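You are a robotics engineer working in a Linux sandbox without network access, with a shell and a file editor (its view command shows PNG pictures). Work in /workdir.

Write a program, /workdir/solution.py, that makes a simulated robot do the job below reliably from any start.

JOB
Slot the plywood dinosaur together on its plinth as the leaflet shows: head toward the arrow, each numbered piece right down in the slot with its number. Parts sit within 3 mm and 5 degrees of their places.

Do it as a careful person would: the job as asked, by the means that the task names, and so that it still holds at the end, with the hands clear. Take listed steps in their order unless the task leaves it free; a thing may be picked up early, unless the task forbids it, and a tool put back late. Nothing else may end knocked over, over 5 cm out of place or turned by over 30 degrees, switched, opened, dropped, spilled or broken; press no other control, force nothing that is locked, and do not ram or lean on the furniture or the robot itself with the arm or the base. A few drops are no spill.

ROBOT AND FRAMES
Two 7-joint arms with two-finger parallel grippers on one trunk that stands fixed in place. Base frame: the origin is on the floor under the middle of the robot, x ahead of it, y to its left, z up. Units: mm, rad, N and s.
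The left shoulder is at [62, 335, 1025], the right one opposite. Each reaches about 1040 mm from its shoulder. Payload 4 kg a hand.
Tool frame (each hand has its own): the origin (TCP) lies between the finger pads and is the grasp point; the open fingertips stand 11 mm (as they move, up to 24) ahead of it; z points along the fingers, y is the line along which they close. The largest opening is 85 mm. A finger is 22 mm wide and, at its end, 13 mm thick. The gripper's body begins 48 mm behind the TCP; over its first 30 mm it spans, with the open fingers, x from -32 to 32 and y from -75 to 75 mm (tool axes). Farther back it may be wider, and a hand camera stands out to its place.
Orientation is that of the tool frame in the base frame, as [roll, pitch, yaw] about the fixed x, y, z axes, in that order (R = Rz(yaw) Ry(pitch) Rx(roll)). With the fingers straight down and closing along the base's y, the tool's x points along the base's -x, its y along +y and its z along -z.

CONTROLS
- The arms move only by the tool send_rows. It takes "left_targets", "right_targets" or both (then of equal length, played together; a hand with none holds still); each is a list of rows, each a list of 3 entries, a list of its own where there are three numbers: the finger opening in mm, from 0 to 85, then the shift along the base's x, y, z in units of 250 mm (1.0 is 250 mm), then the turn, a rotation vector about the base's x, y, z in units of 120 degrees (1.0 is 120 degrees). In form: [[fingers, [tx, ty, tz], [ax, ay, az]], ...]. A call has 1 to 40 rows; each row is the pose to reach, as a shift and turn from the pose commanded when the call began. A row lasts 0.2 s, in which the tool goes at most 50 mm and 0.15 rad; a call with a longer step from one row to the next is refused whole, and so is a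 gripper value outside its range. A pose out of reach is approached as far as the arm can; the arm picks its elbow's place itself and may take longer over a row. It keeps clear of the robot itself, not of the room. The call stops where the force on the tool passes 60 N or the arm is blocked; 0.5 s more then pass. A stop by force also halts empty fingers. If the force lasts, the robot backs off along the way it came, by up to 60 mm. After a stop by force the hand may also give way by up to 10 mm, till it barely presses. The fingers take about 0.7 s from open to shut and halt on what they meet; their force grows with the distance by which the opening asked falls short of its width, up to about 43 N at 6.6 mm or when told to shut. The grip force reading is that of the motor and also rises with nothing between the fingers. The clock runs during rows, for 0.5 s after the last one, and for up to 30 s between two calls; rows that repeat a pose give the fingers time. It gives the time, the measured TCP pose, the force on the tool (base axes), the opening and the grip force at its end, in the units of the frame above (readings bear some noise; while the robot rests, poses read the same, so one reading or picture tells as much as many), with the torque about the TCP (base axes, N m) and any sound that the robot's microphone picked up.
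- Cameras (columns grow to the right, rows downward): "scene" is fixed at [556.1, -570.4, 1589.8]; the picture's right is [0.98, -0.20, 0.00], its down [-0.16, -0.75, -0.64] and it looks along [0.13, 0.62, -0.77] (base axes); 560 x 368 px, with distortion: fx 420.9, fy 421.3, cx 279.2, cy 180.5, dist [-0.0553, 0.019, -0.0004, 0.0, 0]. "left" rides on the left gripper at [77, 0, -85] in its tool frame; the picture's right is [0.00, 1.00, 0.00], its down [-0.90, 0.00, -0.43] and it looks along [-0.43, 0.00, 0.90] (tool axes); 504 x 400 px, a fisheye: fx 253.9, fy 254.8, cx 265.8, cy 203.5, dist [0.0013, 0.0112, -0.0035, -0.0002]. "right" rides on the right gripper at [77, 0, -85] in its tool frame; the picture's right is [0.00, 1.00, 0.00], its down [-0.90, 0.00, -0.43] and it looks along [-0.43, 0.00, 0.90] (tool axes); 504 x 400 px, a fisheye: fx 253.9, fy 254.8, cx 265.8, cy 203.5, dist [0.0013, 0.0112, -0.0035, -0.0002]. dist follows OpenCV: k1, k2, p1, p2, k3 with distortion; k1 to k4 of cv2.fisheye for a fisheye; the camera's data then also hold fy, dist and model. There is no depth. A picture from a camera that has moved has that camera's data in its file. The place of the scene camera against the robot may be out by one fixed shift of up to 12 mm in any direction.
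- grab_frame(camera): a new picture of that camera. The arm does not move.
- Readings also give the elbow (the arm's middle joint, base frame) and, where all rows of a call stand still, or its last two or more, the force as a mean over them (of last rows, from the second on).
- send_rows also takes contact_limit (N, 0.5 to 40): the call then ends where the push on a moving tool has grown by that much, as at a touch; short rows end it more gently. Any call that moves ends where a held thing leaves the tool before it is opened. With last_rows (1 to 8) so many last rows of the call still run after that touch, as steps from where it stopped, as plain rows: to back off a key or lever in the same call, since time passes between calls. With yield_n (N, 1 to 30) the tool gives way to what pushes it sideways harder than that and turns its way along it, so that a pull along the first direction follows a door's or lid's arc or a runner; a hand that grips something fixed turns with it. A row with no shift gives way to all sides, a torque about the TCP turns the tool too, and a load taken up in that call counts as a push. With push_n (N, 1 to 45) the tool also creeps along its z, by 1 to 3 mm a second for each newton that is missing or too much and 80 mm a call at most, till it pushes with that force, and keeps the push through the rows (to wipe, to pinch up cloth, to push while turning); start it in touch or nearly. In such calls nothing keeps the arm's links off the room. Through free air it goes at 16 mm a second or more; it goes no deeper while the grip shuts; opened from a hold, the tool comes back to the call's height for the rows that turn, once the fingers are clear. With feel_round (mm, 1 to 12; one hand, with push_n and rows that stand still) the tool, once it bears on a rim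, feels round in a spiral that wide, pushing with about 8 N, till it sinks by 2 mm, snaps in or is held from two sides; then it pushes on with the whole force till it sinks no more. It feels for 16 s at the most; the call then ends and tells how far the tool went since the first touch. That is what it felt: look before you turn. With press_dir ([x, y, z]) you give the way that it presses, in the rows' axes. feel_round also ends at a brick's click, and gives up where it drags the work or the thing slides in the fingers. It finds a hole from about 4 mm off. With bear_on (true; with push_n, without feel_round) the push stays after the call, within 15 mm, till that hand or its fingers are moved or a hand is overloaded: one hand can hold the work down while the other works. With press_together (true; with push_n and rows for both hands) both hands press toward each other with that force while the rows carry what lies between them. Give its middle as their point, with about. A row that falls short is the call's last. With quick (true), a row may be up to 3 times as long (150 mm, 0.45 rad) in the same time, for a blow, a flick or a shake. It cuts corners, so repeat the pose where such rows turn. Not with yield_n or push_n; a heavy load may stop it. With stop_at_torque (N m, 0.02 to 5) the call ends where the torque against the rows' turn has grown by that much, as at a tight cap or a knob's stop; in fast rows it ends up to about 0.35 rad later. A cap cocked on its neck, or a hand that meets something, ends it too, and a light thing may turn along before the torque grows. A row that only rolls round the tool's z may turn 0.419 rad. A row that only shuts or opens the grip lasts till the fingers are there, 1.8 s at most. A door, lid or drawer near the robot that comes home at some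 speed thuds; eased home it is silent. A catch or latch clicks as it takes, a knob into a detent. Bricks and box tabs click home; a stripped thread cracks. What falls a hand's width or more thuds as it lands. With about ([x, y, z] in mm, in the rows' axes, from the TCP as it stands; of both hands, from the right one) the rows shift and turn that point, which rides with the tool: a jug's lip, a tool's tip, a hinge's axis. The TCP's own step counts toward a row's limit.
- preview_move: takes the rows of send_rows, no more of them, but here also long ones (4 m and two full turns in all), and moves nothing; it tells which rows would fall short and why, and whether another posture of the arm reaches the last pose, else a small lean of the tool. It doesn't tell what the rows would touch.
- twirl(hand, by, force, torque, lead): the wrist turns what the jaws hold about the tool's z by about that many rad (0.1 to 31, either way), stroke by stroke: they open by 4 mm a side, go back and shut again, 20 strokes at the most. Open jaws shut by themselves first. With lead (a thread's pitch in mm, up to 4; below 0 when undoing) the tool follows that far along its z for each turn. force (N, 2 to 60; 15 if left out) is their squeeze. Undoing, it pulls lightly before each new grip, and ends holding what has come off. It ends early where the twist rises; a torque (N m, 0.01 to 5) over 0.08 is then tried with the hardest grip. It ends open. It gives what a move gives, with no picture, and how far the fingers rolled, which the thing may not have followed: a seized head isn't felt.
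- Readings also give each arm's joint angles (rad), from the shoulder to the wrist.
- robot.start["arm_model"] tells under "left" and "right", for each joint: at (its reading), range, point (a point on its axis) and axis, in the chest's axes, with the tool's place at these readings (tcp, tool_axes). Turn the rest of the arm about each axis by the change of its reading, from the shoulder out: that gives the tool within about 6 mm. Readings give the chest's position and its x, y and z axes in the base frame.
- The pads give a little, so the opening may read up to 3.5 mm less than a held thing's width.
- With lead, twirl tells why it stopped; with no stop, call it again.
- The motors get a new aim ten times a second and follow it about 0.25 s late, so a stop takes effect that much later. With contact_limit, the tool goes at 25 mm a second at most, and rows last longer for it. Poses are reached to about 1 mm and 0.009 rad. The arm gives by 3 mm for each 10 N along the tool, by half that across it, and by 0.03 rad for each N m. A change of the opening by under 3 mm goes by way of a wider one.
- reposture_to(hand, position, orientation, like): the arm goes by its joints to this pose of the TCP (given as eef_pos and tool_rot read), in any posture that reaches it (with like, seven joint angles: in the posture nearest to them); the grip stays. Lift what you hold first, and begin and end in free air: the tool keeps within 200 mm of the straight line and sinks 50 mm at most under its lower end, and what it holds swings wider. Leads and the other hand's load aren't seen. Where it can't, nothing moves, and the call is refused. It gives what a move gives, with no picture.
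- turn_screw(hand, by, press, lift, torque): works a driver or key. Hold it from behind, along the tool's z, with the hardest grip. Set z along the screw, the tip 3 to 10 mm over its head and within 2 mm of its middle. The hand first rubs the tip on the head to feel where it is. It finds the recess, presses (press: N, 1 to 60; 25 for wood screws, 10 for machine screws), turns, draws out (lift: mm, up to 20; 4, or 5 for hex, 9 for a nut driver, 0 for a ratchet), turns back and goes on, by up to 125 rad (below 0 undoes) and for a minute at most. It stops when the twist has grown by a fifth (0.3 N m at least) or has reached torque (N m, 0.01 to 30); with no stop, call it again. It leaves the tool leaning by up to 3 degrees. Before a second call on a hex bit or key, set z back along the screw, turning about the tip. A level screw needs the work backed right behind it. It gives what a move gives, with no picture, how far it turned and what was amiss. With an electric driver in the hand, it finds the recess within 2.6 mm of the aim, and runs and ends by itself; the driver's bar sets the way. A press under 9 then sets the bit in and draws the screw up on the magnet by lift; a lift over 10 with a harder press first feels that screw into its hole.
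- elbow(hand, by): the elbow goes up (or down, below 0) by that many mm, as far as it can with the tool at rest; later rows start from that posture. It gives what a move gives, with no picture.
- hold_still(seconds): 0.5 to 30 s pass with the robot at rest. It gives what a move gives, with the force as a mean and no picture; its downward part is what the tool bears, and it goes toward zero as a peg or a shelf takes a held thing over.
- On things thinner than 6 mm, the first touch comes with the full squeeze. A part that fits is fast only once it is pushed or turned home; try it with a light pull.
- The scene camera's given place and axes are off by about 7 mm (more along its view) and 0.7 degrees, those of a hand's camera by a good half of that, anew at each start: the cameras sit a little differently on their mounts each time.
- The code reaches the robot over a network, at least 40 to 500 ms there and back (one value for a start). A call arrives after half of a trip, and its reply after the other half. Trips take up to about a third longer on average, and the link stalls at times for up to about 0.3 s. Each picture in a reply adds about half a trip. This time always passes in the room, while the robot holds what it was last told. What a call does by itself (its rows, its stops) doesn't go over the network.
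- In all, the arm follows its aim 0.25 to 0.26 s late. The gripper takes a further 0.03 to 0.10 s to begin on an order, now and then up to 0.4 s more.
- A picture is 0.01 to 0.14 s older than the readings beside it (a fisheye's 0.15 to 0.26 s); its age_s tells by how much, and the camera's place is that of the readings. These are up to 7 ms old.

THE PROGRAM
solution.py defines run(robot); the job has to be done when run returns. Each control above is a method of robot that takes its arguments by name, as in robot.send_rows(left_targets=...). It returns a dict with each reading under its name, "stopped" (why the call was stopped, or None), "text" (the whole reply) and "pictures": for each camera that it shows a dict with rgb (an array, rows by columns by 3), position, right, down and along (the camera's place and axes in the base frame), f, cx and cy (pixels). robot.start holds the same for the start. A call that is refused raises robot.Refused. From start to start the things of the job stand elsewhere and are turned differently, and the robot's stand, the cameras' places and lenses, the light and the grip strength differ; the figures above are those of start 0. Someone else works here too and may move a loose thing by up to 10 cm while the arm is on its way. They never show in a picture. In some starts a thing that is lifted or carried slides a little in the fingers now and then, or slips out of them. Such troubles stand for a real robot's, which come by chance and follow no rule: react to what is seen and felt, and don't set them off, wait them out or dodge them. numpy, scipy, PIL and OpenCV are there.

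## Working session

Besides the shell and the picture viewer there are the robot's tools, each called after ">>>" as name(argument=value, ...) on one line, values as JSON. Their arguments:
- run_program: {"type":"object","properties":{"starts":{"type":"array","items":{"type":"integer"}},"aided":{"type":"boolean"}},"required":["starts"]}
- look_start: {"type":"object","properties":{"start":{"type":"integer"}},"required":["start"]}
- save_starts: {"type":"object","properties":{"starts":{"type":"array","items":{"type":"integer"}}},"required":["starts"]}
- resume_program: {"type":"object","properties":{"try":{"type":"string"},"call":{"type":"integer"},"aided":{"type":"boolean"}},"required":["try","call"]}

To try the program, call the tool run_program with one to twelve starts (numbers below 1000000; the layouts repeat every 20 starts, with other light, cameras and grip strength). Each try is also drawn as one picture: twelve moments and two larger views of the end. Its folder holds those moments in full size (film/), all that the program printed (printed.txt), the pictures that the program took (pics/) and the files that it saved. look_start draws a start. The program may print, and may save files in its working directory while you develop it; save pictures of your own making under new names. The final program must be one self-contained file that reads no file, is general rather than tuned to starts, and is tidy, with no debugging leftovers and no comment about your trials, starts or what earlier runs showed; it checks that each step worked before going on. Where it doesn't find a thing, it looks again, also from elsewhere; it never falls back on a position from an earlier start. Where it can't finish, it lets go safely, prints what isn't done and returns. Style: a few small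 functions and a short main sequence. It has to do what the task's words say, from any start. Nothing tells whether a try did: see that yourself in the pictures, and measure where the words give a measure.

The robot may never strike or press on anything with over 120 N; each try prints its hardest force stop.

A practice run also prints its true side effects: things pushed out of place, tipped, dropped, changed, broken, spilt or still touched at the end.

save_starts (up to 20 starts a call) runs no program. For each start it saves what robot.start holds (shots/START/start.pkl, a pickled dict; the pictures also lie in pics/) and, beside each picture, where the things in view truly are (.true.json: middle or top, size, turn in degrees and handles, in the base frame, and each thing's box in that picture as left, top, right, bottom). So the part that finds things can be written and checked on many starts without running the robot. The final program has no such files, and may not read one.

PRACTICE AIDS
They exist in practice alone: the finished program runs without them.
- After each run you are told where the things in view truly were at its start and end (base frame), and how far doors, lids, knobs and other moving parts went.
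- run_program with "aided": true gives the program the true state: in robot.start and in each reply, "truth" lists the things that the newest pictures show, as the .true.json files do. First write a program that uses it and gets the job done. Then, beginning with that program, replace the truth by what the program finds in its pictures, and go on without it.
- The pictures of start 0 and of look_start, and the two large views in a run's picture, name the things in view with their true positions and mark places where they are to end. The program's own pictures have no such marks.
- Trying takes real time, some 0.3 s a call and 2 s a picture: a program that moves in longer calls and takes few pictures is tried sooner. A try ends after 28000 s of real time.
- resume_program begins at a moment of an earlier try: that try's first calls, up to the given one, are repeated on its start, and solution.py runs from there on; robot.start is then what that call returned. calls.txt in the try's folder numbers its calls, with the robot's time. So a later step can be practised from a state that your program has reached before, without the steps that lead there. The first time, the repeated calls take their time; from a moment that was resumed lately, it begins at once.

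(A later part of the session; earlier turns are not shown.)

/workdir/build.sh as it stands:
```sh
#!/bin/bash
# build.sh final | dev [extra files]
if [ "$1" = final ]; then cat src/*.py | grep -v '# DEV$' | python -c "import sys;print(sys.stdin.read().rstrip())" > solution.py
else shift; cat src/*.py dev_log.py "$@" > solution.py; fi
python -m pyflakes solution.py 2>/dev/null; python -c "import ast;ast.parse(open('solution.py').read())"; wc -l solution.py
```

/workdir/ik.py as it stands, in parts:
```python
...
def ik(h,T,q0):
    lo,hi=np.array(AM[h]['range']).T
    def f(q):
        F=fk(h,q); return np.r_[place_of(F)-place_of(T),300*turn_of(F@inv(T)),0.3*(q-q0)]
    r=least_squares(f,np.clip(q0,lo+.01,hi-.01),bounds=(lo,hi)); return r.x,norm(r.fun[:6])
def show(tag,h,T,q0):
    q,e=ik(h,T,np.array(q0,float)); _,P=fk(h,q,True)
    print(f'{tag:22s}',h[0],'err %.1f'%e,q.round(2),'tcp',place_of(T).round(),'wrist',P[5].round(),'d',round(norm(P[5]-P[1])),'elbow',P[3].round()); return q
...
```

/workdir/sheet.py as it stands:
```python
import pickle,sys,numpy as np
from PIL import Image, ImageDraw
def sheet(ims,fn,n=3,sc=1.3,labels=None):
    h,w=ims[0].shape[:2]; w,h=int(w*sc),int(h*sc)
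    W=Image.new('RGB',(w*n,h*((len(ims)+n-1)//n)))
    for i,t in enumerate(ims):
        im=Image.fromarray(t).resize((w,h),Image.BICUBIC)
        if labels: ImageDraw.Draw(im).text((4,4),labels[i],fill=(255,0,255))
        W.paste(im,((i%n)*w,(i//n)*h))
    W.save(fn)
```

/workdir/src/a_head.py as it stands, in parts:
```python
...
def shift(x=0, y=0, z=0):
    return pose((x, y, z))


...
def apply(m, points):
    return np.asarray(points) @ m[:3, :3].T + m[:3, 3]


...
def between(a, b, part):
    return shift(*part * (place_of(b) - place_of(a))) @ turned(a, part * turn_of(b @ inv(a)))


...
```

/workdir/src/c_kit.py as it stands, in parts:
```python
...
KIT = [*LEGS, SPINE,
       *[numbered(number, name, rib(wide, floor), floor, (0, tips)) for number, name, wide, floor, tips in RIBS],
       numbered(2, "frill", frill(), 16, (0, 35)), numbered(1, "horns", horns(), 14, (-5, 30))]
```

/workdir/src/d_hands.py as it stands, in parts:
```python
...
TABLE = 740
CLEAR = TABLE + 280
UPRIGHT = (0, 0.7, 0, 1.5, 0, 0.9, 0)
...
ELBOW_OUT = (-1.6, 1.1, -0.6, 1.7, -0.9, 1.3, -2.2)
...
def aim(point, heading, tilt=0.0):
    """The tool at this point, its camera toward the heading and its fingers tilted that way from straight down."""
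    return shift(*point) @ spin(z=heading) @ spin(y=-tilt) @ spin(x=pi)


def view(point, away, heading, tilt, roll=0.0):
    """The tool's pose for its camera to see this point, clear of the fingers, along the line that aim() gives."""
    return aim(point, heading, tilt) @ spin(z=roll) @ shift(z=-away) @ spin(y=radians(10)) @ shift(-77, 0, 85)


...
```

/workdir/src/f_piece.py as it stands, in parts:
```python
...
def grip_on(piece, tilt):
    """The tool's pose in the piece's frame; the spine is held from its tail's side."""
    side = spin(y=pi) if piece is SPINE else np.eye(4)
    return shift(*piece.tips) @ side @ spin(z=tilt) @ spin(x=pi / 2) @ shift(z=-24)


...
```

```bash
cd /workdir; cat src/g_fallen.py; cat dev_slip.py; cat dev_log.py; cat rec.sh
```

```text
# ---------------------------------------------------------------- a fallen piece

def resting(slab, turn):
    """The slab turned this way, with its middle over the origin and its lowest corner just above it."""
    at = turn @ shift(*-slab.middle)
    return shift(z=3 - apply(at, slab.outline @ np.eye(2, 3))[:, 2].min()) @ at


def settle(pictures, slab, at, others):
    """Fits the slab from this pose, free to move every way; gives the share (none if seen edge-on) and its pose."""
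    chain = [at @ shift(*slab.middle), Play(5, 0.1), shift(*-slab.middle)]
    share, at = fit(pictures, [(slab, chain)], (6, 4, 4, 3, 2, 1.5), others)[0], resolve(chain)
    return share * (np.mean([abs(slab.facing(at, picture.place())) for picture in pictures]) > 0.3), at


def tumble(picture, slab, point, others):
    """Searches round this point for the slab, however it may rest there; gives the best share and its pose."""
    guesses, size = [shift(*point) @ shift(*-slab.middle)], norm(slab.high - slab.middle) ** 0.5
    for count, spread, span, cell, keep in [(6000, 1, 65, 0.5, 8), (200, 0.1, 12, 0.25, 1)]:
        changes, found = spread * Rotation.random(count, 0).as_rotvec(), []
        for at in guesses:
            plane, turn = shift(*apply(at, slab.middle)[:2], TABLE + 8), spin(*turn_of(at))
            poses = [resting(slab, spin(*change) @ turn) for change in changes]
            found += best(search(picture, slab, plane, (span, span), poses, cell * size, others), keep)
        guesses = [at for _, at in found]
    return best([settle([picture], slab, at, others) for at in guesses], 1)[0]


def look_down(bench, y, inward, tilt, x=640):
    """A picture of the table from the nearer hand, its line of sight turned inward and tilted by so many degrees."""
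    hand, tilt = bench.left if y > 0 else bench.right, radians(tilt)
    hand.other.park()
    hand.opening = 85.0
    hand.travel(hand.leaned(view((x, y, TABLE), 280 / np.cos(tilt), radians(inward) * -np.sign(hand.shoulder[1]), tilt)))
    return hand.look()


def find_fallen(bench, slab, others):
    """Searches the table strip by strip, from three sides; a find has to hold in two more pictures."""
    finds, strips = [(0.35, None)], place_of(bench.rack.at)[1] + np.array([0, -120, -240, 120, -360, 240])
    for (inward, tilt), y in product([(25, 25), (85, 25), (55, 42)], strips):
        picture = look_down(bench, y, inward, tilt)
        share, at = best([tumble(picture, slab, (x, y, TABLE), others) for x in (560, 670, 780)], 1)[0]
        LOG("  tumble", y, inward, share, apply(at, slab.middle), at[2, :3])  # DEV
        if share > 0.3:
            pictures = [look_down(bench, apply(at, slab.middle)[1], inward + turn, tilt) for turn in (-25, 35)]
            finds.append(settle([picture, *pictures], slab, at, others))
            share, at = finds[-1]  # DEV
            DEV([picture, *pictures], [(slab, [at])])  # DEV
            if share > 0.3: LOG("  FOUND?", share, apply(at, slab.middle), at[2, :3], TRUE(slab))  # DEV
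            if finds[-1][0] > 0.55:
                break
    return best(finds, 1)[0][1]


def table_edge(bench, y):
    """The x at which the table's wood begins."""
    picture, points = look_down(bench, y, 0, 0, 520), grid(shift(490, y, TABLE), (60, 40), 0.5)
    return points[0, np.argmax(np.gradient(picture.read(picture.channels[..., 1], points).mean(0))), 0]


def obstacles(bench, slabs):
    """Points on the edges of these slabs, and just under the tops of the table, the rack and the plinth."""
    last = place_of(slabs[-1][1])
    tops = [grid(shift(*last[:2], TABLE), (130, 130), 5), grid(bench.rack.at, RACK.high[:2], 5), grid(bench.model.at, (90, 50), 5)]
    return np.vstack([apply(at, slab.rim[0]) for slab, at in slabs] + [top.reshape(-1, 3) - (0, 0, 3) for top in tops])


def has_room(at, opening, points):
    """Whether the gripper and its camera pass all these points on their way in to this pose."""
    parts, ahead = [*gripper(at, opening), (CAMERA, at @ spin(x=pi / 2))], apply(at, (0, 0, 3000))
    return not any(part.hides(apply(inv(place), ahead), apply(inv(place), points)).any() for part, place in parts)


def pinches(slab):
    """Ways to take the slab between two opposite edges, from over its back: (flaw, width, the tool's pose on it)."""
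    for (a, out_a), (b, out_b) in product(list(zip(*slab.rim))[::2], repeat=2):
        width, way, middle = norm(b - a), unit(b - a), (a + b) / 2
        skew = 1 - min(-way @ out_a, way @ out_b)
        if 8 < width < 72 and skew < 0.03:
            jaws = pose(middle, (0, 0, np.arctan2(-way[0], way[1])))
            for offset, lean in product((-8, 0, 8), (-0.5, -0.25, 0, 0.25, 0.5)):
                flaw = 600 * skew + abs(offset) + 0.2 * width + 0.3 * norm(middle - slab.middle)
                yield flaw, width, jaws @ spin(y=lean) @ shift(offset, 0, 3 - fingertip(width))


def choose_pinch(bench, slab, at, goal, points):
    """The hand, width and pinch that take the slab from its pose to the goal most easily, and have room."""
    def effort(option):
        hand, (flaw, _, pinch) = option
        in_sight = apply(inv(pinch), slab.middle)[0]
        return flaw + 3 * hand.strain(at @ pinch, goal @ pinch) + 200 * (at @ pinch)[2, 2] - 0.1 * in_sight

    for hand, (_, width, pinch) in sorted(product((bench.left, bench.right), pinches(slab)), key=effort):
        in_reach = (at @ pinch)[2, 2] < -0.6 and hand.strain(at @ pinch, goal @ pinch) < 15
        if in_reach and all(has_room(at @ pinch, width + gap, points) for gap in (14, 4)):
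            return hand, width, pinch
    raise Trouble("the fallen piece lies where the fingers can't get hold of it")


def pinch_up(hand, piece, at, width):
    """Goes down to this pose of the tool, shuts the fingers on the piece's edges and lifts it."""
    hand.other.park()
    hand.opening = width + 14
    hand.travel(at @ shift(z=-80))
    hand.go(at @ shift(z=-10), step=8, contact_limit=6, within=1.5)
    hand.move(at, step=4, contact_limit=6)
    hand.grip(0)
    LOG("  pinched", hand.width, place_of(inv(at) @ hand.at), hand.force)  # DEV
    if abs(hand.width - width) > 5:
        hand.grip(width + 14)
        raise Trouble(f"the fingers missed the {piece.name}")
    hand.go(hand.told @ shift(z=-40), step=10)


def lay_down(hand, piece, goal, pinch):
    """Looks how the piece sits in the pinch, and lays it flat at the goal."""
    hand.travel(shift(z=30) @ goal @ pinch)
    share, held = follow(hand.look(), piece.slab, hand.at @ inv(pinch))
    LOG("  in pinch", share, place_of(pinch @ inv(hand.at) @ held), np.degrees(turn_of(pinch @ inv(hand.at) @ held)))  # DEV
    pinch = inv(held) @ hand.at if share > 0.3 else pinch
    hand.go(shift(z=6) @ goal @ pinch, within=1.5)
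    hand.move(goal @ pinch, step=3, contact_limit=4)
    LOG("  laid", hand.width, place_of(inv(goal @ pinch) @ hand.at), hand.force)  # DEV
    hand.grip(hand.width + 10)
    hand.park()
    SNAP(hand)  # DEV
    LOG("  lies", apply(goal, piece.slab.middle), TRUE(piece.slab))  # DEV


def take_level(hand, piece, at):
    """Takes the piece at the table's edge by its faces, with the tool level and the fingers clear of the table."""
    grip = shift(y=max(0, piece.slab.balance + 15 - piece.tips[1])) @ grip_on(piece, radians(42))
    away, hand.opening = shift(-20, 380, 250) @ at @ grip, 26.0
    hand.swing(away, ELBOW_OUT)
    try:
        hand.go(at @ grip @ shift(z=-35))
        take(hand, piece, at, grip)
    finally:
        hand.move(hand.told @ shift(z=-35), away)


def take_lying(bench, piece, at, points):
    """Lays a piece that has fallen over with its top out over the table's edge, and takes it from there."""
    goal = aim((table_edge(bench, 180) + 5 + piece.slab.balance, 180, TABLE + 3), -pi / 2)
    hand, width, pinch = choose_pinch(bench, piece.slab, at, goal, points)
    LOG("  pinch", hand.name, width, "edge", place_of(goal)[0] - 5 - piece.slab.balance, (at @ pinch)[:3, 2], pinch[:3, 2], apply(pinch, (0, 0, 21)), hand.strain(at @ pinch, goal @ pinch))  # DEV
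    pinch_up(hand, piece, at @ pinch, width)
    lay_down(hand, piece, goal, pinch)
    take_level(bench.left, piece, goal)


def recover(bench, hand, piece):
    """Takes up a piece that is in no groove, as it stands or by way of the table's edge; tells whether it was found."""
    waiting = [other for other in bench.missing() if other is not piece]
    others = bench.model.slabs()[1:] + [(other.slab, at) for other, at in bench.rack.spots.items() if other in waiting]
    found = find_fallen(bench, piece.slab, others)
    if found is None:
        return False
    points = obstacles(bench, [*others, (piece.slab, found)])
    faces = [found] if piece is SPINE else [found, found @ spin(y=pi)]
    hand.other.park()
    for at in faces:
        grip, hand.opening = choose_grip(hand, bench.model, piece, at), 26.0
        if (at @ grip)[2, 2] < -0.6 and hand.strain(at @ grip) < 15 and has_room(at @ grip, hand.opening, points):
            hand.travel(at @ over_top(piece) @ grip)
            take(hand, piece, at, grip)
            break
    else:
        if piece is SPINE:
            raise Trouble("the spine has fallen over")
        take_lying(bench, piece, min(faces, key=lambda at: at[2, 2]), points)
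    hand.park()
    return True


_carry = carry
RNG = [None]; DONE = set(); WHICH = range(3, 12)
def carry(hand, seat):
    k = len(BENCH[0].model.built) + len(SKIPPED)
    rng = RNG[0]; skip = k in DONE or rng.random() > (0.6 if k != 2 else 0.15)
    DONE.add(k)
    if skip: return _carry(hand, seat)
    up = hand.leaned(raised(hand.told @ inv(hand.hold), CARRY) @ hand.hold); over = hand.leaned(raised(seat, CARRY) @ hand.hold)
    u = rng.uniform(0, 2)
    if u < 1: hand.go(between(hand.told, up, u))
    else: hand.go(up); hand.go(between(up, over, u - 1))
    LOG('DROP', KIT[k].name, u, place_of(hand.at))
    hand.grip(12); hand.grip(0)
    raise Trouble('')
BENCH = [None]; SKIPPED = []
def _run(robot):
    RNG[0] = np.random.default_rng(int(robot.start['pictures']['scene']['rgb'].sum()))
    BENCH[0] = bench = Bench(robot)
    bench.missing = lambda: [p for p in KIT if p not in bench.model.built and p not in SKIPPED]
    insist(bench, set_up)
    LOG('LENS', bench.left.lens.tolist(), bench.right.lens.tolist())
    for piece in KIT:
        try: insist(bench, build_in, piece)
        except Trouble:
            LOG('FAILED', piece.name); SKIPPED.append(piece); robot.grab_frame(camera='scene')
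            if len(SKIPPED) > 1 or bench.left.holds() or KIT.index(piece) < 3: return
    print([p.name for p in SKIPPED])


import pickle
np.set_printoptions(suppress=True, linewidth=220, precision=2)
RB=[None]
def LOG(*a):
    with open('dev.txt','a') as f: print('%3d'%len(RB[0].log), *[round(float(x),2) if isinstance(x,(float,np.floating)) else x for x in a], file=f)
class Logged:
    def __init__(s, robot):
        s.r, s.log, s.start, s.Refused = robot, [], robot.start, robot.Refused
    def __getattr__(s, name):
        def call(**kw):
            try:
                o = getattr(s.r, name)(**kw)
            except s.Refused as e:
                s.log.append((name, kw, str(e))); LOG('   REFUSED', name, e); raise
            s.log.append((name, kw, o))
            for l in o['text'].split('\n'):
                if any(w in l for w in ('reach', 'sound', 'heard', 'thud', 'click')): LOG('   !', l[:200])
            if o['stopped']: LOG('   STOP', o['stopped'][:110])
            return o
        return call
_run = run
def run(robot):
    RB[0] = robot = Logged(robot)
    try:
        _run(robot)
        robot.grab_frame(camera='scene')
    except Abort:
        print('ABORT')
    finally:
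        pickle.dump((robot.start, robot.log), open('log.pkl', 'wb'))
class Abort(Exception): pass
def LOST(left, right, rack, piece):
    LOG('LOST', piece.name)
    RB[0].grab_frame(camera='scene')
    for dy in (0, -200): overview(left, place_of(rack.at)[1] + dy)
    raise Abort
def DEV(pictures, things):
    ims=[]
    slabs=[(s,resolve(c)) for s,c in things]
    for pic in pictures:
        im=cv2.resize(pic.data['rgb'],None,fx=2,fy=2,interpolation=cv2.INTER_CUBIC)
        for k,(s,at) in enumerate(slabs):
            p,pull,miss,w=pic.match(s,at,[*slabs[:k],*slabs[k+1:]],1.5)
            if not len(p): continue
            for q,m,ww in zip((pic.project(p)+.5)*2-.5,miss,w):
                cv2.circle(im,tuple(np.int32(q*4)),3,(0,255,0) if abs(m)<.8 and ww>.3 else (255,0,0),-1,cv2.LINE_AA,2)
        ims.append(im)
    cv2.imwrite(f'fit{len(RB[0].log):02d}.jpg',np.hstack(ims)[...,::-1],[cv2.IMWRITE_JPEG_QUALITY,88])
NAMES={'fore leg piece':'fore legs','hind leg piece':'hind legs','dinosaur spine':'spine','horn piece':'horns','neck frill':'frill'}
def TRUE(slab):
    piece = next(p for p in KIT if p.slab is slab)
    for n, kw, o in RB[0].log[::-1][:6]:
        for t in (o.get('truth') or []) if isinstance(o, dict) else []:
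            if piece.name.startswith(NAMES.get(t['name'], t['name'])): return 'true', t.get('centre'), t.get('tilt')
def SNAP(hand):
    if 'truth' in RB[0].start: RB[0].grab_frame(camera='scene'); hand.look()
for d in "$@"; do echo == $d; sed -n '/DROP/,$p' runs/$d/dev.txt | grep -E "DROP|FOUND|pinch|lies|TROUBLE .{6}|BUG|FAILED|REFUSED|! left |! right " | grep -v "TROUBLE dropped" | sed 's/hand out of reach, approached as far as the arm can//' | cut -c1-150 | awk '!/!/ || !seen[$3 $9 $10 $11]++'; done
```

```bash
cd /workdir; ./build.sh final; cat ik.py; cat lib.py | head -60; cat lg.py; ./rec.sh 026_start6 026_start8 026_start9 026_start10 026_start11 | cut -c1-170; ls runs/026_start6 | head -5; df -h /workdir | tail -1; nproc
```

```text
1097 solution.py
from lib import *
from scipy.optimize import least_squares
AM=pickle.load(open('/workdir/shots/17/start.pkl','rb'))['arm_model']
def fk(h,q,all=False):
    m=AM[h]; T=shift(z=1025); P=[]
    for k in range(7):
        p=np.array(m['point'][k]); P.append(apply(T,p)); T=T@shift(*p)@spin(*unit(np.array(m['axis'][k]))*(q[k]-m['at'][k]))@shift(*-p)
    E=np.eye(4);E[:3,:3]=np.array(m['tool_axes']).T;E[:3,3]=m['tcp']
    return (T@E,P) if all else T@E
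def ik(h,T,q0):
    lo,hi=np.array(AM[h]['range']).T
    def f(q):
        F=fk(h,q); return np.r_[place_of(F)-place_of(T),300*turn_of(F@inv(T)),0.3*(q-q0)]
    r=least_squares(f,np.clip(q0,lo+.01,hi-.01),bounds=(lo,hi)); return r.x,norm(r.fun[:6])
def show(tag,h,T,q0):
    q,e=ik(h,T,np.array(q0,float)); _,P=fk(h,q,True)
    print(f'{tag:22s}',h[0],'err %.1f'%e,q.round(2),'tcp',place_of(T).round(),'wrist',P[5].round(),'d',round(norm(P[5]-P[1])),'elbow',P[3].round()); return q
if __name__=='__main__':
  np.set_printoptions(suppress=True,linewidth=200)
  d=radians
  for c in (75,225):
    print('c',c)
    M=shift(620,c-281,758)@spin(z=d(228))
    QL=[0.1,0.8,-0.1,1.3,0,1.0,1.3]; QR=[0,0.8,0,1.3,0,1.0,-0.6]
    show('rackfind','left',aim((557,200,994),0,d(20)),[0,.5,0,1.5,0,1,-.3])
    show('plinthfind','right',aim((557,-230,994),0,d(20)),QR)
    for y in (-110,0,110): show('survey','left',view((660,c+y,770),250,0,d(35),d(90)),QL)
    for x in (109,0,-109):
      show('watch','right',view(apply(M,(x,0,85)),180,d(68),d(60),d(-90)),[0.5,0.3,0,2.2,0,-0.5,0])
      show('insert','left',M@crosswise(x,130)@spin(z=d(20))@spin(x=pi/2),QL)
    show('watchspine','left',view(apply(M,(0,0,85)),230,d(-42),d(55),d(90)),[0,.3,0,2.2,0,-.5,1.5])
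    show('watchspine0','left',view(apply(M,(0,0,85)),250,d(-42),d(50),0),[0,.3,0,2.2,0,-.5,0])
    show('spinepick','right',aim((643,c-14,791),d(90),d(35)),QR)
    show('spineup','right',aim((643,c-14,900),d(90),d(35)),QR)
    show('spineput','right',aim(apply(M,(14,0,130)),d(48),d(35)),QR)
    for h in (-120,-60,0,60,120,180): show('drag%d'%h,'right',aim((650,c-300,770),d(h)),QR)
import glob
exec(''.join(open(f).read() for f in sorted(glob.glob('/workdir/src/*.py'))))
import pickle
from PIL import Image
from sheet import sheet
def overlay(pic,slabs,sc=3,crop=None,others=()):
    im=cv2.resize(pic.data['rgb'],None,fx=sc,fy=sc,interpolation=cv2.INTER_CUBIC); allp=[]
    for k,(s,at) in enumerate(slabs):
        p,pull,miss,w=pic.match(s,at,[*slabs[:k],*slabs[k+1:],*others],1.5)
        if not len(p): continue
        uv=(pic.project(p)+.5)*sc-.5; allp.append(uv)
        for q,m,ww in zip(uv,miss,w):
            cv2.circle(im,tuple(np.int32(q*4)),4,(0,255,0) if abs(m)<.8 and ww>.3 else (255,0,0),-1,cv2.LINE_AA,2)
    return im
np.set_printoptions(suppress=True,linewidth=200,precision=2)
class Run:
    def __init__(s,name):
        s.start,s.L=pickle.load(open(f'/workdir/runs/{name}/log.pkl','rb'))
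        s.pics=[i for i,(n,kw,o) in enumerate(s.L) if n=='grab_frame']
    def hands(s,i):
        l,r=Hand(s,'left',1),Hand(s,'right',-1); l.other,r.other=r,l
        while i>=0 and not (isinstance(s.L[i][2],dict) and 'left_tool_rot' in s.L[i][2]): i-=1
        if i>=0: l.read(s.L[i][2]); r.read(s.L[i][2])
        return l,r
    def pic(s,i,lens):
        l,r=s.hands(i); (k,d),=s.L[i][2]['pictures'].items()
        return Picture(d,lens,gripper(l.at,l.width)+gripper(r.at,r.width))
import sys,pickle,numpy as np
np.set_printoptions(suppress=True,linewidth=220,precision=1)
S,L=pickle.load(open('runs/'+sys.argv[1]+'/log.pkl','rb'))
a,b=int(sys.argv[2]),int(sys.argv[3])
for i,(n,kw,o) in list(enumerate(L))[a:b]:
    if isinstance(o,str): print(i,n,'REFUSED',o); continue
    h=kw.get('hand') or kw.get('camera') or ('left' if 'left_targets' in kw else 'right')
    if n=='grab_frame':
        t=[x for x in o.get('truth',[]) if 'plinth' in x['name']]
        print(i,n,h,[([x[k] for k in x if k in ('centre','center','middle','top','turn','yaw','pos','position')]) for x in t]); continue
    ex={k:v for k,v in kw.items() if k not in('left_targets','right_targets','hand','like','position','orientation')}
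    print(i,n[:6],h[0],'t%.0f'%o['time_s'],len(kw.get(h+'_targets',[])),np.array(o[h+'_eef_pos']),'w',o[h+'_grip_width'],'F',np.array(o[h+'_ft_force']),ex,(o['stopped'] or '')[:50])
== 026_start6
182 DROP hind legs 1.71 [ 622.1 -133.5  978. ]
262   FOUND? 0.57 [ 724.87 -275.95  783.8 ] [-0. -1. -0.] ('true', [725.0, -277.0, 783.0], 180)
268 TROUBLE "the fallen piece lies where the fingers can't get hold of it")
351   FOUND? 0.58 [ 724.56 -275.95  783.96] [ 0. -1.  0.] ('true', [725.0, -277.0, 783.0], 180)
357 TROUBLE "the fallen piece lies where the fingers can't get hold of it")
357 FAILED hind legs
== 026_start8
313 DROP chest rib (4) 1.52 [667.3 145.6 968.9]
365   FOUND? 0.81 [631.53 151.57 756.46] [-0.01 -0.    1.  ] ('true', [631.0, 152.0, 758.0], 90)
369   pinch left 16.1 edge 506.0 [ 0.21  0.13 -0.97] [-0.03 -0.25  0.97] [ 0.01 64.05 -0.25] 0
376   pinched 16.6 [ 1.57  0.89 -4.  ] [-0.2, 0.1, 3.0]
381   in pinch 0.21 [-3.96 -3.03 -0.  ] [ 0.   -0.   -0.77]
391   lies [509.8 180.  743. ] ('true', [512.0, 182.0, 743.0], 90)
400    REFUSED reposture_to it found no way there; nothing moved
402    REFUSED reposture_to it found no way there; nothing moved
404    REFUSED reposture_to it found no way there; nothing moved
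406    REFUSED reposture_to it found no way there; nothing moved
408    REFUSED reposture_to it found no way there; nothing moved
409 TROUBLE "the left hand didn't get across")
410    REFUSED reposture_to it found no way there; nothing moved
412    REFUSED reposture_to it found no way there; nothing moved
414    REFUSED reposture_to it found no way there; nothing moved
416    REFUSED reposture_to it found no way there; nothing moved
418    REFUSED reposture_to it found no way there; nothing moved
427    ! left : row 2 (row 2: joint 5, 7 at its end (1 is at the shoulder); short by 34.0 mm and 0.07 rad)
497 DROP flank rib (6) 0.61 [589.4 355.  910.8]
563   FOUND? 0.69 [561.43 331.13 754.4 ] [ 0.43 -0.22 -0.88] ('true', [561.0, 330.0, 753.0], 103)
567   pinch left 25.0 edge 506.0 [ 0.03 -0.24 -0.97] [-0.26  0.4   0.88] [14.63 30.1   0.06] 0
573   pinched 24.2 [-0.79 -1.73 -2.12] [-1.3, 2.2, 4.8]
578   in pinch 0.42 [-1.21  3.57  0.  ] [-0.   0.  -0.2]
586   lies [509.05 180.   743.  ] ('true', [509.0, 180.0, 743.0], 90)
594    REFUSED reposture_to it found no way there; nothing moved
596    REFUSED reposture_to it found no way there; nothing moved
598    REFUSED reposture_to it found no way there; nothing moved
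600    REFUSED reposture_to it found no way there; nothing moved
602    REFUSED reposture_to it found no way there; nothing moved
603 TROUBLE "the left hand didn't get across")
604    REFUSED reposture_to it found no way there; nothing moved
606    REFUSED reposture_to it found no way there; nothing moved
608    REFUSED reposture_to it found no way there; nothing moved
610    REFUSED reposture_to it found no way there; nothing moved
612    REFUSED reposture_to it found no way there; nothing moved
659 DROP loin rib (7) 0.88 [589.5 264.6 941.3]
709   FOUND? 0.69 [563.13 227.64 753.29] [ 0.54 -0.24 -0.81] ('true', [562.0, 227.0, 753.0], 104)
713   pinch left 56.31 edge 506.5 [ 0.25  0.23 -0.94] [-0.47 -0.09  0.88] [ 2.66 25.95 -0.17] 0
721   pinched 55.9 [-2.52 -1.07 -0.68] [-1.2, 0.2, 0.6]
724    REFUSED reposture_to it found no way there; nothing moved
726    REFUSED reposture_to it found no way there; nothing moved
728    REFUSED reposture_to it found no way there; nothing moved
730    REFUSED reposture_to it found no way there; nothing moved
732    REFUSED reposture_to it found no way there; nothing moved
735   in pinch 0.22 [ 1.19 -1.59  0.  ] [-0.    0.    4.92]
744   lies [508.51 180.   743.  ] ('true', [511.0, 181.0, 743.0], 90)
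753    REFUSED reposture_to it found no way there; nothing moved
755    REFUSED reposture_to it found no way there; nothing moved
757    REFUSED reposture_to it found no way there; nothing moved
759    REFUSED reposture_to it found no way there; nothing moved
761    REFUSED reposture_to it found no way there; nothing moved
762 TROUBLE "the left hand didn't get across")
763    REFUSED reposture_to it found no way there; nothing moved
765    REFUSED reposture_to it found no way there; nothing moved
767    REFUSED reposture_to it found no way there; nothing moved
769    REFUSED reposture_to it found no way there; nothing moved
771    REFUSED reposture_to it found no way there; nothing moved
819 DROP large tail bone (8) 1.76 [594.7 -29.2 945.4]
897   FOUND? 0.34 [544.68 -11.09 750.14] [ 0.09  0.38 -0.92] ('true', [546.0, -11.0, 743.0], 90)
945   FOUND? 0.46 [547.05 -11.54 743.21] [-0.03 -0.03  1.  ] ('true', [546.0, -11.0, 743.0], 90)
978    ! left : row 1 (row 1: joint 4 at its end (1 is at the shoulder); short by 6.0 mm and 0.0 rad)
983    ! left : row 1 (row 1: joint 4, 7 at its end (1 is at the shoulder); short by 33.0 mm and 0.0 rad)
985 TROUBLE "the left hand didn't get to its place")
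1032   FOUND? 0.31 [762.21 277.81 775.94] [-0.91  0.06  0.41] ('true', [546.0, -11.0, 743.0], 90)
1059   FOUND? 0.39 [546.   -11.01 743.98] [-0.16  0.    0.99] ('true', [546.0, -11.0, 743.0], 90)
1123   FOUND? 0.44 [546.63 -11.55 743.25] [-0.03 -0.04  1.  ] ('true', [546.0, -11.0, 743.0], 90)
1169 TROUBLE "the left hand didn't get to its place")
1169 FAILED large tail bone (8)
1217 DROP frill (2) 0.73 [756.1 352.8 918.5]
1284   FOUND? 0.96 [706.85 340.2  757.95] [ 0. -0. -1.] ('true', [707.0, 341.0, 758.0], 90)
1288   pinch left 68.85 edge 506.5 [ 0.21  0.13 -0.97] [-0.18 -0.17  0.97] [ 9.15 36.67  7.07] 0
1295   pinched 69.2 [ 1.1   1.03 -4.13] [0.0, 0.7, 5.4]
1300   in pinch 0.22 [-2.43 -1.95 -0.  ] [ 0.   -0.   -1.77]
1309   lies [510.07 180.   743.  ] ('true', [511.0, 181.0, 743.0], 90)
1317    REFUSED reposture_to it found no way there; nothing moved
1319    REFUSED reposture_to it found no way there; nothing moved
1321    REFUSED reposture_to it found no way there; nothing moved
1323    REFUSED reposture_to it found no way there; nothing moved
1325    REFUSED reposture_to it found no way there; nothing moved
1326 TROUBLE "the left hand didn't get across")
1327    REFUSED reposture_to it found no way there; nothing moved
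1329    REFUSED reposture_to it found no way there; nothing moved
1331    REFUSED reposture_to it found no way there; nothing moved
1333    REFUSED reposture_to it found no way there; nothing moved
1335    REFUSED reposture_to it found no way there; nothing moved
1378 DROP horns (1) 0.95 [702.5 211.3 940. ]
1442   FOUND? 0.86 [726.22 139.44 757.49] [ 0.02 -0.01 -1.  ] ('true', [727.0, 140.0, 758.0], 90)
1446   pinch left 30.06 edge 506.5 [ 0.01 -0.02 -1.  ] [0. 0. 1.] [ 0.   15.94  0.42] 0
1454   pinched 30.0 [ 0.99 -0.13 -1.03] [0.6, -0.4, 2.5]
1457    REFUSED reposture_to it found no way there; nothing moved
1459    REFUSED reposture_to it found no way there; nothing moved
1461    REFUSED reposture_to it found no way there; nothing moved
1463    REFUSED reposture_to it found no way there; nothing moved
1465    REFUSED reposture_to it found no way there; nothing moved
1466 TROUBLE "the left hand didn't get across")
1467    REFUSED reposture_to it found no way there; nothing moved
1469    REFUSED reposture_to it found no way there; nothing moved
1471    REFUSED reposture_to it found no way there; nothing moved
1473    REFUSED reposture_to it found no way there; nothing moved
1475    REFUSED reposture_to it found no way there; nothing moved
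1476 TROUBLE "the left hand didn't get across")
1476 FAILED horns (1)
== 026_start9
308 DROP belly rib (5) 1.57 [650.5  18.2 976.3]
445    ! left : row 2 (row 2: joint 4 at its end (1 is at the shoulder); short by 38.0 mm and 0.0 rad)
452 TROUBLE "the left hand didn't get to its place")
607 TROUBLE "the model or the belly rib (5) isn't where it should be")
607 FAILED belly rib (5)
621 DROP flank rib (6) 1.47 [592.2 154.5 960.4]
777 TROUBLE "the left hand didn't get to its place")
922   FOUND? 0.31 [700.   518.17 745.09] [ 0.6  -0.36  0.72] ('true', [618.0, -1.0, 782.0], 18)
936 TROUBLE "the left hand didn't get to its place")
936 FAILED flank rib (6)
== 026_start10
246 DROP shoulder rib (3) 0.53 [587.   16.3 896. ]
304 DROP chest rib (4) 0.21 [700.3 255.6 862.3]
370   FOUND? 0.79 [693.07 239.15 781.7 ] [-0.    0.98 -0.18] ('true', [693.0, 239.0, 781.0], 11)
445 DROP flank rib (6) 1.93 [ 602.2 -138.8  962.8]
570    ! left : row 1 (row 1: joint 4 at its end (1 is at the shoulder); short by 11.0 mm and 0.0 rad)
577 TROUBLE "the left hand didn't get to its place")
696 TROUBLE "the left hand didn't get to its place")
696 FAILED flank rib (6)
711 DROP loin rib (7) 0.95 [588.3 163.  948.4]
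796 DROP small tail bone (9) 0.88 [586.8  90.6 928.8]
846   FOUND? 0.71 [561.46  91.49 754.76] [-0.23 -0.42 -0.88] ('true', [562.0, 92.0, 753.0], 115)
850   pinch left 29.92 edge 505.5 [ 0.04  0.21 -0.98] [0.02 0.48 0.88] [0.03 2.42 0.36] 0
857   pinched 30.0 [-0.35  0.66 -0.37] [-0.6, 0.6, 0.3]
860    REFUSED reposture_to it found no way there; nothing moved
862    REFUSED reposture_to it found no way there; nothing moved
864    REFUSED reposture_to it found no way there; nothing moved
866    REFUSED reposture_to it found no way there; nothing moved
868    REFUSED reposture_to it found no way there; nothing moved
871   in pinch 0.63 [0.43 3.46 0.  ] [-0.    0.   -0.47]
879   lies [508.76 180.   743.  ] ('true', [511.0, 180.0, 743.0], 90)
888    REFUSED reposture_to it found no way there; nothing moved
890    REFUSED reposture_to it found no way there; nothing moved
892    REFUSED reposture_to it found no way there; nothing moved
894    REFUSED reposture_to it found no way there; nothing moved
896    REFUSED reposture_to it found no way there; nothing moved
897 TROUBLE "the left hand didn't get across")
898    REFUSED reposture_to it found no way there; nothing moved
900    REFUSED reposture_to it found no way there; nothing moved
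902    REFUSED reposture_to it found no way there; nothing moved
904    REFUSED reposture_to it found no way there; nothing moved
906    REFUSED reposture_to it found no way there; nothing moved
915    ! left : row 1 (row 1: joint 5, 7 at its end (1 is at the shoulder); short by 31.0 mm and 0.035 rad)
922 TROUBLE "the left hand didn't get to its place")
922 FAILED small tail bone (9)
== 026_start11
113 DROP fore legs 1.49 [706.4  19.5 978.5]
166   FOUND? 0.31 [690.83  66.42 791.61] [ 0.72 -0.37 -0.59] ('true', [694.0, 61.0, 780.0], 92)
178   FOUND? 0.79 [694.1   60.06 780.84] [-0.72 -0.04  0.7 ] ('true', [694.0, 61.0, 780.0], 92)
182   pinch left 21.05 edge 506.5 [ 0.11 -0.71 -0.7 ] [0. 0. 1.] [22.5  13.92 -0.12] 0
189   pinched 21.2 [ 0.08  0.58 -0.27] [-1.0, -0.5, 0.2]
192    REFUSED reposture_to it found no way there; nothing moved
194    REFUSED reposture_to it found no way there; nothing moved
196    REFUSED reposture_to it found no way there; nothing moved
198    REFUSED reposture_to it found no way there; nothing moved
200    REFUSED reposture_to it found no way there; nothing moved
201 TROUBLE "the left hand didn't get across")
202    REFUSED reposture_to it found no way there; nothing moved
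204    REFUSED reposture_to it found no way there; nothing moved
206    REFUSED reposture_to it found no way there; nothing moved
208    REFUSED reposture_to it found no way there; nothing moved
210    REFUSED reposture_to it found no way there; nothing moved
211 TROUBLE "the left hand didn't get across")
211 FAILED fore legs
calls.txt
dev.txt
film.png
fit159.jpg
fit162.jpg
/dev/vda        252G  2.5G   79G   4% /
2
```

```bash
cd /workdir; sed -n '392,430p' runs/026_start8/calls.txt | cut -c1-260; ls runs/026_start*/log.pkl runs/025*/log.pkl runs/024*/log.pkl 2>/dev/null
```

```text
392 707.9 s reposture_to
393 711.5 s send_rows
394 713.9 s send_rows
395 715.7 s send_rows
396 717.0 s send_rows
397 718.2 s send_rows
398 721.2 s send_rows
399 722.2 s send_rows
400 724.4 s send_rows
401 728.2 s send_rows
402 729.6 s send_rows
403 730.9 s send_rows
404 732.1 s send_rows
405 733.3 s send_rows
406 734.3 s send_rows
407 735.4 s send_rows
408 736.4 s send_rows
409 737.5 s send_rows
410 738.5 s send_rows
411 741.6 s reposture_to
412 742.6 s send_rows
413 742.6 s grab_frame
414 747.2 s reposture_to
415 748.2 s send_rows
416 749.4 s send_rows
417 750.4 s send_rows
418 751.5 s send_rows
419 753.9 s send_rows
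420 763.1 s reposture_to
421 764.5 s send_rows
422 765.7 s send_rows
423 767.0 s send_rows
424 767.1 s grab_frame
425 767.2 s grab_frame
426 769.4 s send_rows
427 769.4 s grab_frame
428 769.5 s grab_frame
429 771.6 s send_rows
430 772.5 s send_rows
runs/025_start7/log.pkl
runs/026_start11/log.pkl
```

```bash
cd /workdir; cat > j1.py <<'E'
import sys,pickle,numpy as np
np.set_printoptions(suppress=True,linewidth=220,precision=2)
S,L=pickle.load(open('runs/'+sys.argv[1]+'/log.pkl','rb'))
a,b=int(sys.argv[2]),int(sys.argv[3])
for i,(n,kw,o) in list(enumerate(L))[a:b]:
    h=kw.get('hand') or kw.get('camera') or ('left' if 'left_targets' in kw else 'right')
    if isinstance(o,str): print(i,n,'REFUSED',o,np.array(kw['position']),np.array(kw['orientation'])); continue
    if n=='grab_frame': print(i,n,h); continue
    print(i,n[:6],h[0],np.array(o[h+'_eef_pos']).round(),np.array(o[h+'_tool_rot']),'w',o[h+'_grip_width'],np.array(o[h+'_joint angles']),(o['stopped'] or '')[:50])
E
python j1.py 026_start11 182 212; cat runs/025_start7/dev.txt | grep -n -E "REFUSED|pinch|TROUBLE" | head -30
```

```text
182 send_r l [ 458.  180. 1020.] [-3.14 -0.18 -0.  ] w 35.3 [ 0.24  0.2  -0.21  1.74  0.14  1.05 -0.5 ] 
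183 repost l [ 713.  120. 1020.] [-2.34  0.09 -3.06] w 35.3 [-0.06  0.84 -0.1   0.97  2.39 -1.28  0.16] 
184 send_r l [712. 119. 872.] [-2.35  0.09 -3.07] w 35.3 [-0.08  1.   -0.14  1.15  2.34 -1.03  0.41] 
185 send_r l [722.  71. 817.] [-2.34  0.08 -3.07] w 35.3 [-0.    1.11 -0.15  1.09  2.3  -0.95  0.42] 
186 send_r l [722.  70. 819.] [-2.34  0.09 -3.07] w 35.3 [-0.01  1.1  -0.15  1.11  2.3  -0.93  0.43] 
187 send_r l [722.  64. 812.] [-2.34  0.09 -3.07] w 35.3 [ 0.01  1.11 -0.15  1.1   2.29 -0.92  0.43] 
188 send_r l [722.  64. 812.] [-2.35  0.09 -3.07] w 21.2 [ 0.01  1.11 -0.14  1.1   2.3  -0.93  0.42] 
189 send_r l [717.  92. 840.] [-2.35  0.09 -3.07] w 21.2 [-0.03  1.05 -0.13  1.13  2.31 -0.98  0.42] 
190 send_r l [ 717.   90. 1019.] [-2.35  0.09 -3.06] w 21.2 [ 0.    0.85 -0.07  0.94  2.37 -1.26  0.13] 
191 reposture_to REFUSED it found no way there; nothing moved [ 545.76  157.5  1020.  ] [ 3.14 -0.    3.07]
192 send_r l [ 656.  114. 1019.] [-2.62  0.07 -3.13] w 21.2 [ 0.12  0.7   0.02  1.06  2.6  -1.29  0.03] 
193 reposture_to REFUSED it found no way there; nothing moved [ 545.76  157.5  1020.  ] [ 3.14 -0.    3.07]
194 send_r l [ 617.  130. 1022.] [-2.81  0.05  3.12] w 21.2 [ 0.23  0.62  0.09  1.13  2.75 -1.32 -0.04] 
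195 reposture_to REFUSED it found no way there; nothing moved [ 545.76  157.5  1020.  ] [ 3.14 -0.    3.07]
196 send_r l [ 593.  141. 1022.] [-2.92  0.04  3.1 ] w 21.2 [ 0.3   0.57  0.14  1.17  2.85 -1.34 -0.08] 
197 reposture_to REFUSED it found no way there; nothing moved [ 545.76  157.5  1020.  ] [ 3.14 -0.    3.07]
198 send_r l [ 577.  146. 1021.] [-3.    0.02  3.09] w 21.2 [ 0.39  0.56  0.23  1.2   2.88 -1.36 -0.09] 
199 reposture_to REFUSED it found no way there; nothing moved [ 545.76  157.5  1020.  ] [ 3.14 -0.    3.07]
200 send_r l [ 566.  150. 1019.] [-3.05  0.02  3.08] w 21.2 [ 0.45  0.54  0.29  1.23  2.9  -1.36 -0.1 ] 
201 reposture_to REFUSED it found no way there; nothing moved [ 500.  402. 1020.] [3.14 0.   0.  ]
202 send_r l [ 544.  239. 1019.] [-3.08  0.05  2.01] w 21.2 [ 0.27  0.48  0.22  1.32  2.96 -1.38  1.09] 
203 reposture_to REFUSED it found no way there; nothing moved [ 500.  402. 1020.] [3.14 0.   0.  ]
204 send_r l [ 528.  295. 1022.] [-3.11  0.05  1.3 ] w 21.2 [ 0.18  0.43  0.21  1.39  3.01 -1.38  1.88] 
205 reposture_to REFUSED it found no way there; nothing moved [ 500.  402. 1020.] [3.14 0.   0.  ]
206 send_r l [ 518.  333. 1019.] [-3.13  0.04  0.85] w 21.2 [ 0.12  0.4   0.21  1.44  3.04 -1.34  2.4 ] 
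207 reposture_to REFUSED it found no way there; nothing moved [ 500.  402. 1020.] [3.14 0.   0.  ]
208 send_r l [ 513.  357. 1020.] [-3.14  0.02  0.55] w 21.2 [ 0.04  0.38  0.16  1.47  3.07 -1.31  2.72] 
209 reposture_to REFUSED it found no way there; nothing moved [ 500.  402. 1020.] [3.14 0.   0.  ]
210 send_r l [ 508.  373. 1019.] [-3.14  0.02  0.36] w 21.2 [ 0.04  0.37  0.2   1.49  3.06 -1.31  2.96] 
211 grab_frame scene
33:115 TROUBLE 
50:163   pinch left 41.94 edge 506.5 [-0.7   0.07 -0.71] [0.47 0.1  0.88] [-1.77 68.15 -2.34] 324.28
51:165    REFUSED reposture_to it found no way there; nothing moved
52:167    REFUSED reposture_to it found no way there; nothing moved
53:169    REFUSED reposture_to it found no way there; nothing moved
54:171    REFUSED reposture_to it found no way there; nothing moved
55:173    REFUSED reposture_to it found no way there; nothing moved
56:174 TROUBLE the left hand didn't get across
72:214   pinch left 41.94 edge 506.5 [-0.69  0.07 -0.72] [0.47 0.1  0.88] [-1.77 68.15 -2.34] 322.14
73:216    REFUSED reposture_to it found no way there; nothing moved
74:218    REFUSED reposture_to it found no way there; nothing moved
75:220    REFUSED reposture_to it found no way there; nothing moved
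76:222    REFUSED reposture_to it found no way there; nothing moved
77:224    REFUSED reposture_to it found no way there; nothing moved
78:225 TROUBLE the left hand didn't get across
```

```bash
cd /workdir; cat > x2.py <<'E'
from ik import *
np.set_printoptions(suppress=True,linewidth=200,precision=2)
piece=KIT[4]
goal = aim((506 + 5 + piece.slab.balance, 180, TABLE + 3), -pi / 2)
grip = shift(y=max(0, piece.slab.balance + 15 - piece.tips[1])) @ grip_on(piece, radians(42))
at=goal@grip; print(at)
away=shift(-20,380,250)@at
q=show('away','left',away,ELBOW_OUT)
show('at','left',at,q)
home=aim((500,402,CLEAR),0)
show('home','left',home,UPRIGHT)
q0=q
for h in (-90,-45,0,45,90):
  print('heading',h); q=q0
  home=aim((500,402,CLEAR),radians(h))
  for u in np.linspace(0,1,21)[1:]:
    q,e=ik('left',between(away,home,u),q)
    if round(u*20)%4==0: print('  ',round(u,2),q,round(e,1))
E
python x2.py; python - <<'E'
import pickle,numpy as np
np.set_printoptions(suppress=True,precision=2)
AM=pickle.load(open('/workdir/shots/17/start.pkl','rb'))['arm_model']['left']
for k in AM: print(k,np.array(AM[k]))
E
```

```text
[[ -0.67  -0.     0.74 475.12]
 [ -0.74   0.    -0.67 196.06]
 [  0.    -1.    -0.   743.  ]
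 [  0.     0.     0.     1.  ]]
away                   l err 0.0 [-1.61  1.07 -0.63  1.72 -0.93  1.33 -2.23] tcp [455. 576. 993.] wrist [225. 783. 993.] d 485 elbow [  39.  696. 1231.]
at                     l err 0.0 [-0.9   1.82 -0.4   2.2  -1.77  1.19 -0.67] tcp [475. 196. 743.] wrist [245. 403. 743.] d 347 elbow [307. 654. 922.]
home                   l err 0.0 [-0.14  0.35  0.03  1.51 -0.01  1.28  0.18] tcp [ 500.  402. 1020.] wrist [ 500.  402. 1329.] d 540 elbow [ 202.  356. 1420.]
heading -90
   0.2 [-1.57  0.75 -0.6   1.92 -1.01  1.1  -2.38] 0.0
   0.4 [-1.42  0.45 -0.56  2.01 -0.98  0.91 -2.72] 0.0
   0.6 [ 0.05  0.28  0.96  1.99 -1.    1.1  -3.05] 0.0
   0.8 [ 0.44  1.11  2.12  1.85 -1.28  2.04 -3.05] 12.0
   1.0 [ 0.53  1.21  2.22  1.81 -1.12  2.04 -3.05] 81.6
heading -45
   0.2 [-1.61  0.74 -0.61  2.03 -1.15  1.03 -2.37] 0.0
   0.4 [-1.48  0.39 -0.6   2.18 -1.25  0.78 -2.78] 0.0
   0.6 [ 0.28  1.04  2.06  2.2  -1.45  2.04 -3.05] 23.5
   0.8 [ 0.34  1.12  2.23  2.25 -1.24  2.04 -3.05] 120.5
   1.0 [ 0.37  1.21  2.39  2.25 -0.99  2.04 -3.05] 213.8
heading 0
   0.2 [-1.65  0.77 -0.63  2.14 -1.32  0.99 -2.3 ] 0.0
   0.4 [-1.55  0.37 -0.7   2.36 -1.71  0.69 -2.65] 0.0
   0.6 [-1.77  0.48 -1.62  2.23 -2.05 -0.33 -3.03] 0.0
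   0.8 [-1.23  0.34 -1.26  1.89 -2.6  -0.83 -3.05] 0.0
   1.0 [-0.33  0.37 -0.24  1.51 -3.05 -1.28 -3.05] 1.2
heading 45
   0.2 [-1.68  0.85 -0.64  2.26 -1.52  1.   -2.15] 0.0
   0.4 [-1.82  0.82 -1.38  2.53 -3.05  0.55 -1.53] 9.3
   0.6 [-0.29  0.    0.05  2.4  -3.05  0.1  -2.74] 4.8
   0.8 [-3.05 -0.09 -2.73  1.97 -3.05 -0.65 -3.05] 57.6
   1.0 [-3.05 -0.29 -2.66  1.56 -3.05 -1.3  -3.05] 196.9
heading 90
   0.2 [-1.44  1.02 -0.67  1.49 -0.66  1.47 -2.15] 0.0
   0.4 [-1.26  0.92 -0.72  1.33 -0.42  1.55 -2.03] 0.0
   0.6 [-1.08  0.79 -0.76  1.29 -0.17  1.55 -1.89] 0.0
   0.8 [-0.9   0.63 -0.8   1.35  0.08  1.47 -1.77] 0.0
   1.0 [-0.7   0.47 -0.83  1.49  0.35  1.33 -1.73] 0.0
at [-0.09  0.32 -0.38  1.5   0.12  1.34  2.85]
range [[-3.05  3.05]
 [-2.2   2.2 ]
 [-3.05  3.05]
 [ 0.03  2.53]
 [-3.05  3.05]
 [-2.04  2.04]
 [-3.05  3.05]]
point [[  60.   330.  -128.4]
 [  59.5  335.4    0. ]
 [ 125.5  347.8  199.5]
 [ 190.5  347.7  399.7]
 [ 383.   282.2  353.5]
 [ 481.6  251.9  329.6]
 [ 481.6  251.7  162.2]]
axis [[ 0.    0.   -1.  ]
 [-0.09  1.    0.  ]
 [ 0.32  0.03  0.95]
 [ 0.26  0.96 -0.12]
 [ 0.93 -0.28 -0.23]
 [ 0.29  0.96  0.  ]
 [ 0.    0.   -1.  ]]
slides [False False False False False False False]
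tcp [481.6 251.7  20.1]
tool_axes [[-1.  0.  0.]
 [ 0.  1.  0.]
 [ 0.  0. -1.]]
```

```bash
cd /workdir; cat > x3.py <<'E'
from ik import *
sh=np.array([62,335,1025])
for inward,tilt in [(25,25),(85,25),(55,42),(55,35),(70,40),(75,42),(65,38)]:
  for x in (640,):
    ds=[norm(apply(view((x,y,TABLE),280/np.cos(radians(tilt)),-radians(inward+t),radians(tilt)),(0,0,-310))-sh) for y in range(0,500,20) for t in (-25,0,35)]
    print(inward,tilt,x,round(min(ds)),round(max(ds)))
E
python x3.py
```

```text
25 25 640 289 610
85 25 640 438 863
55 42 640 180 852
55 35 640 245 807
70 40 640 268 914
75 42 640 283 952
65 38 640 259 876
```

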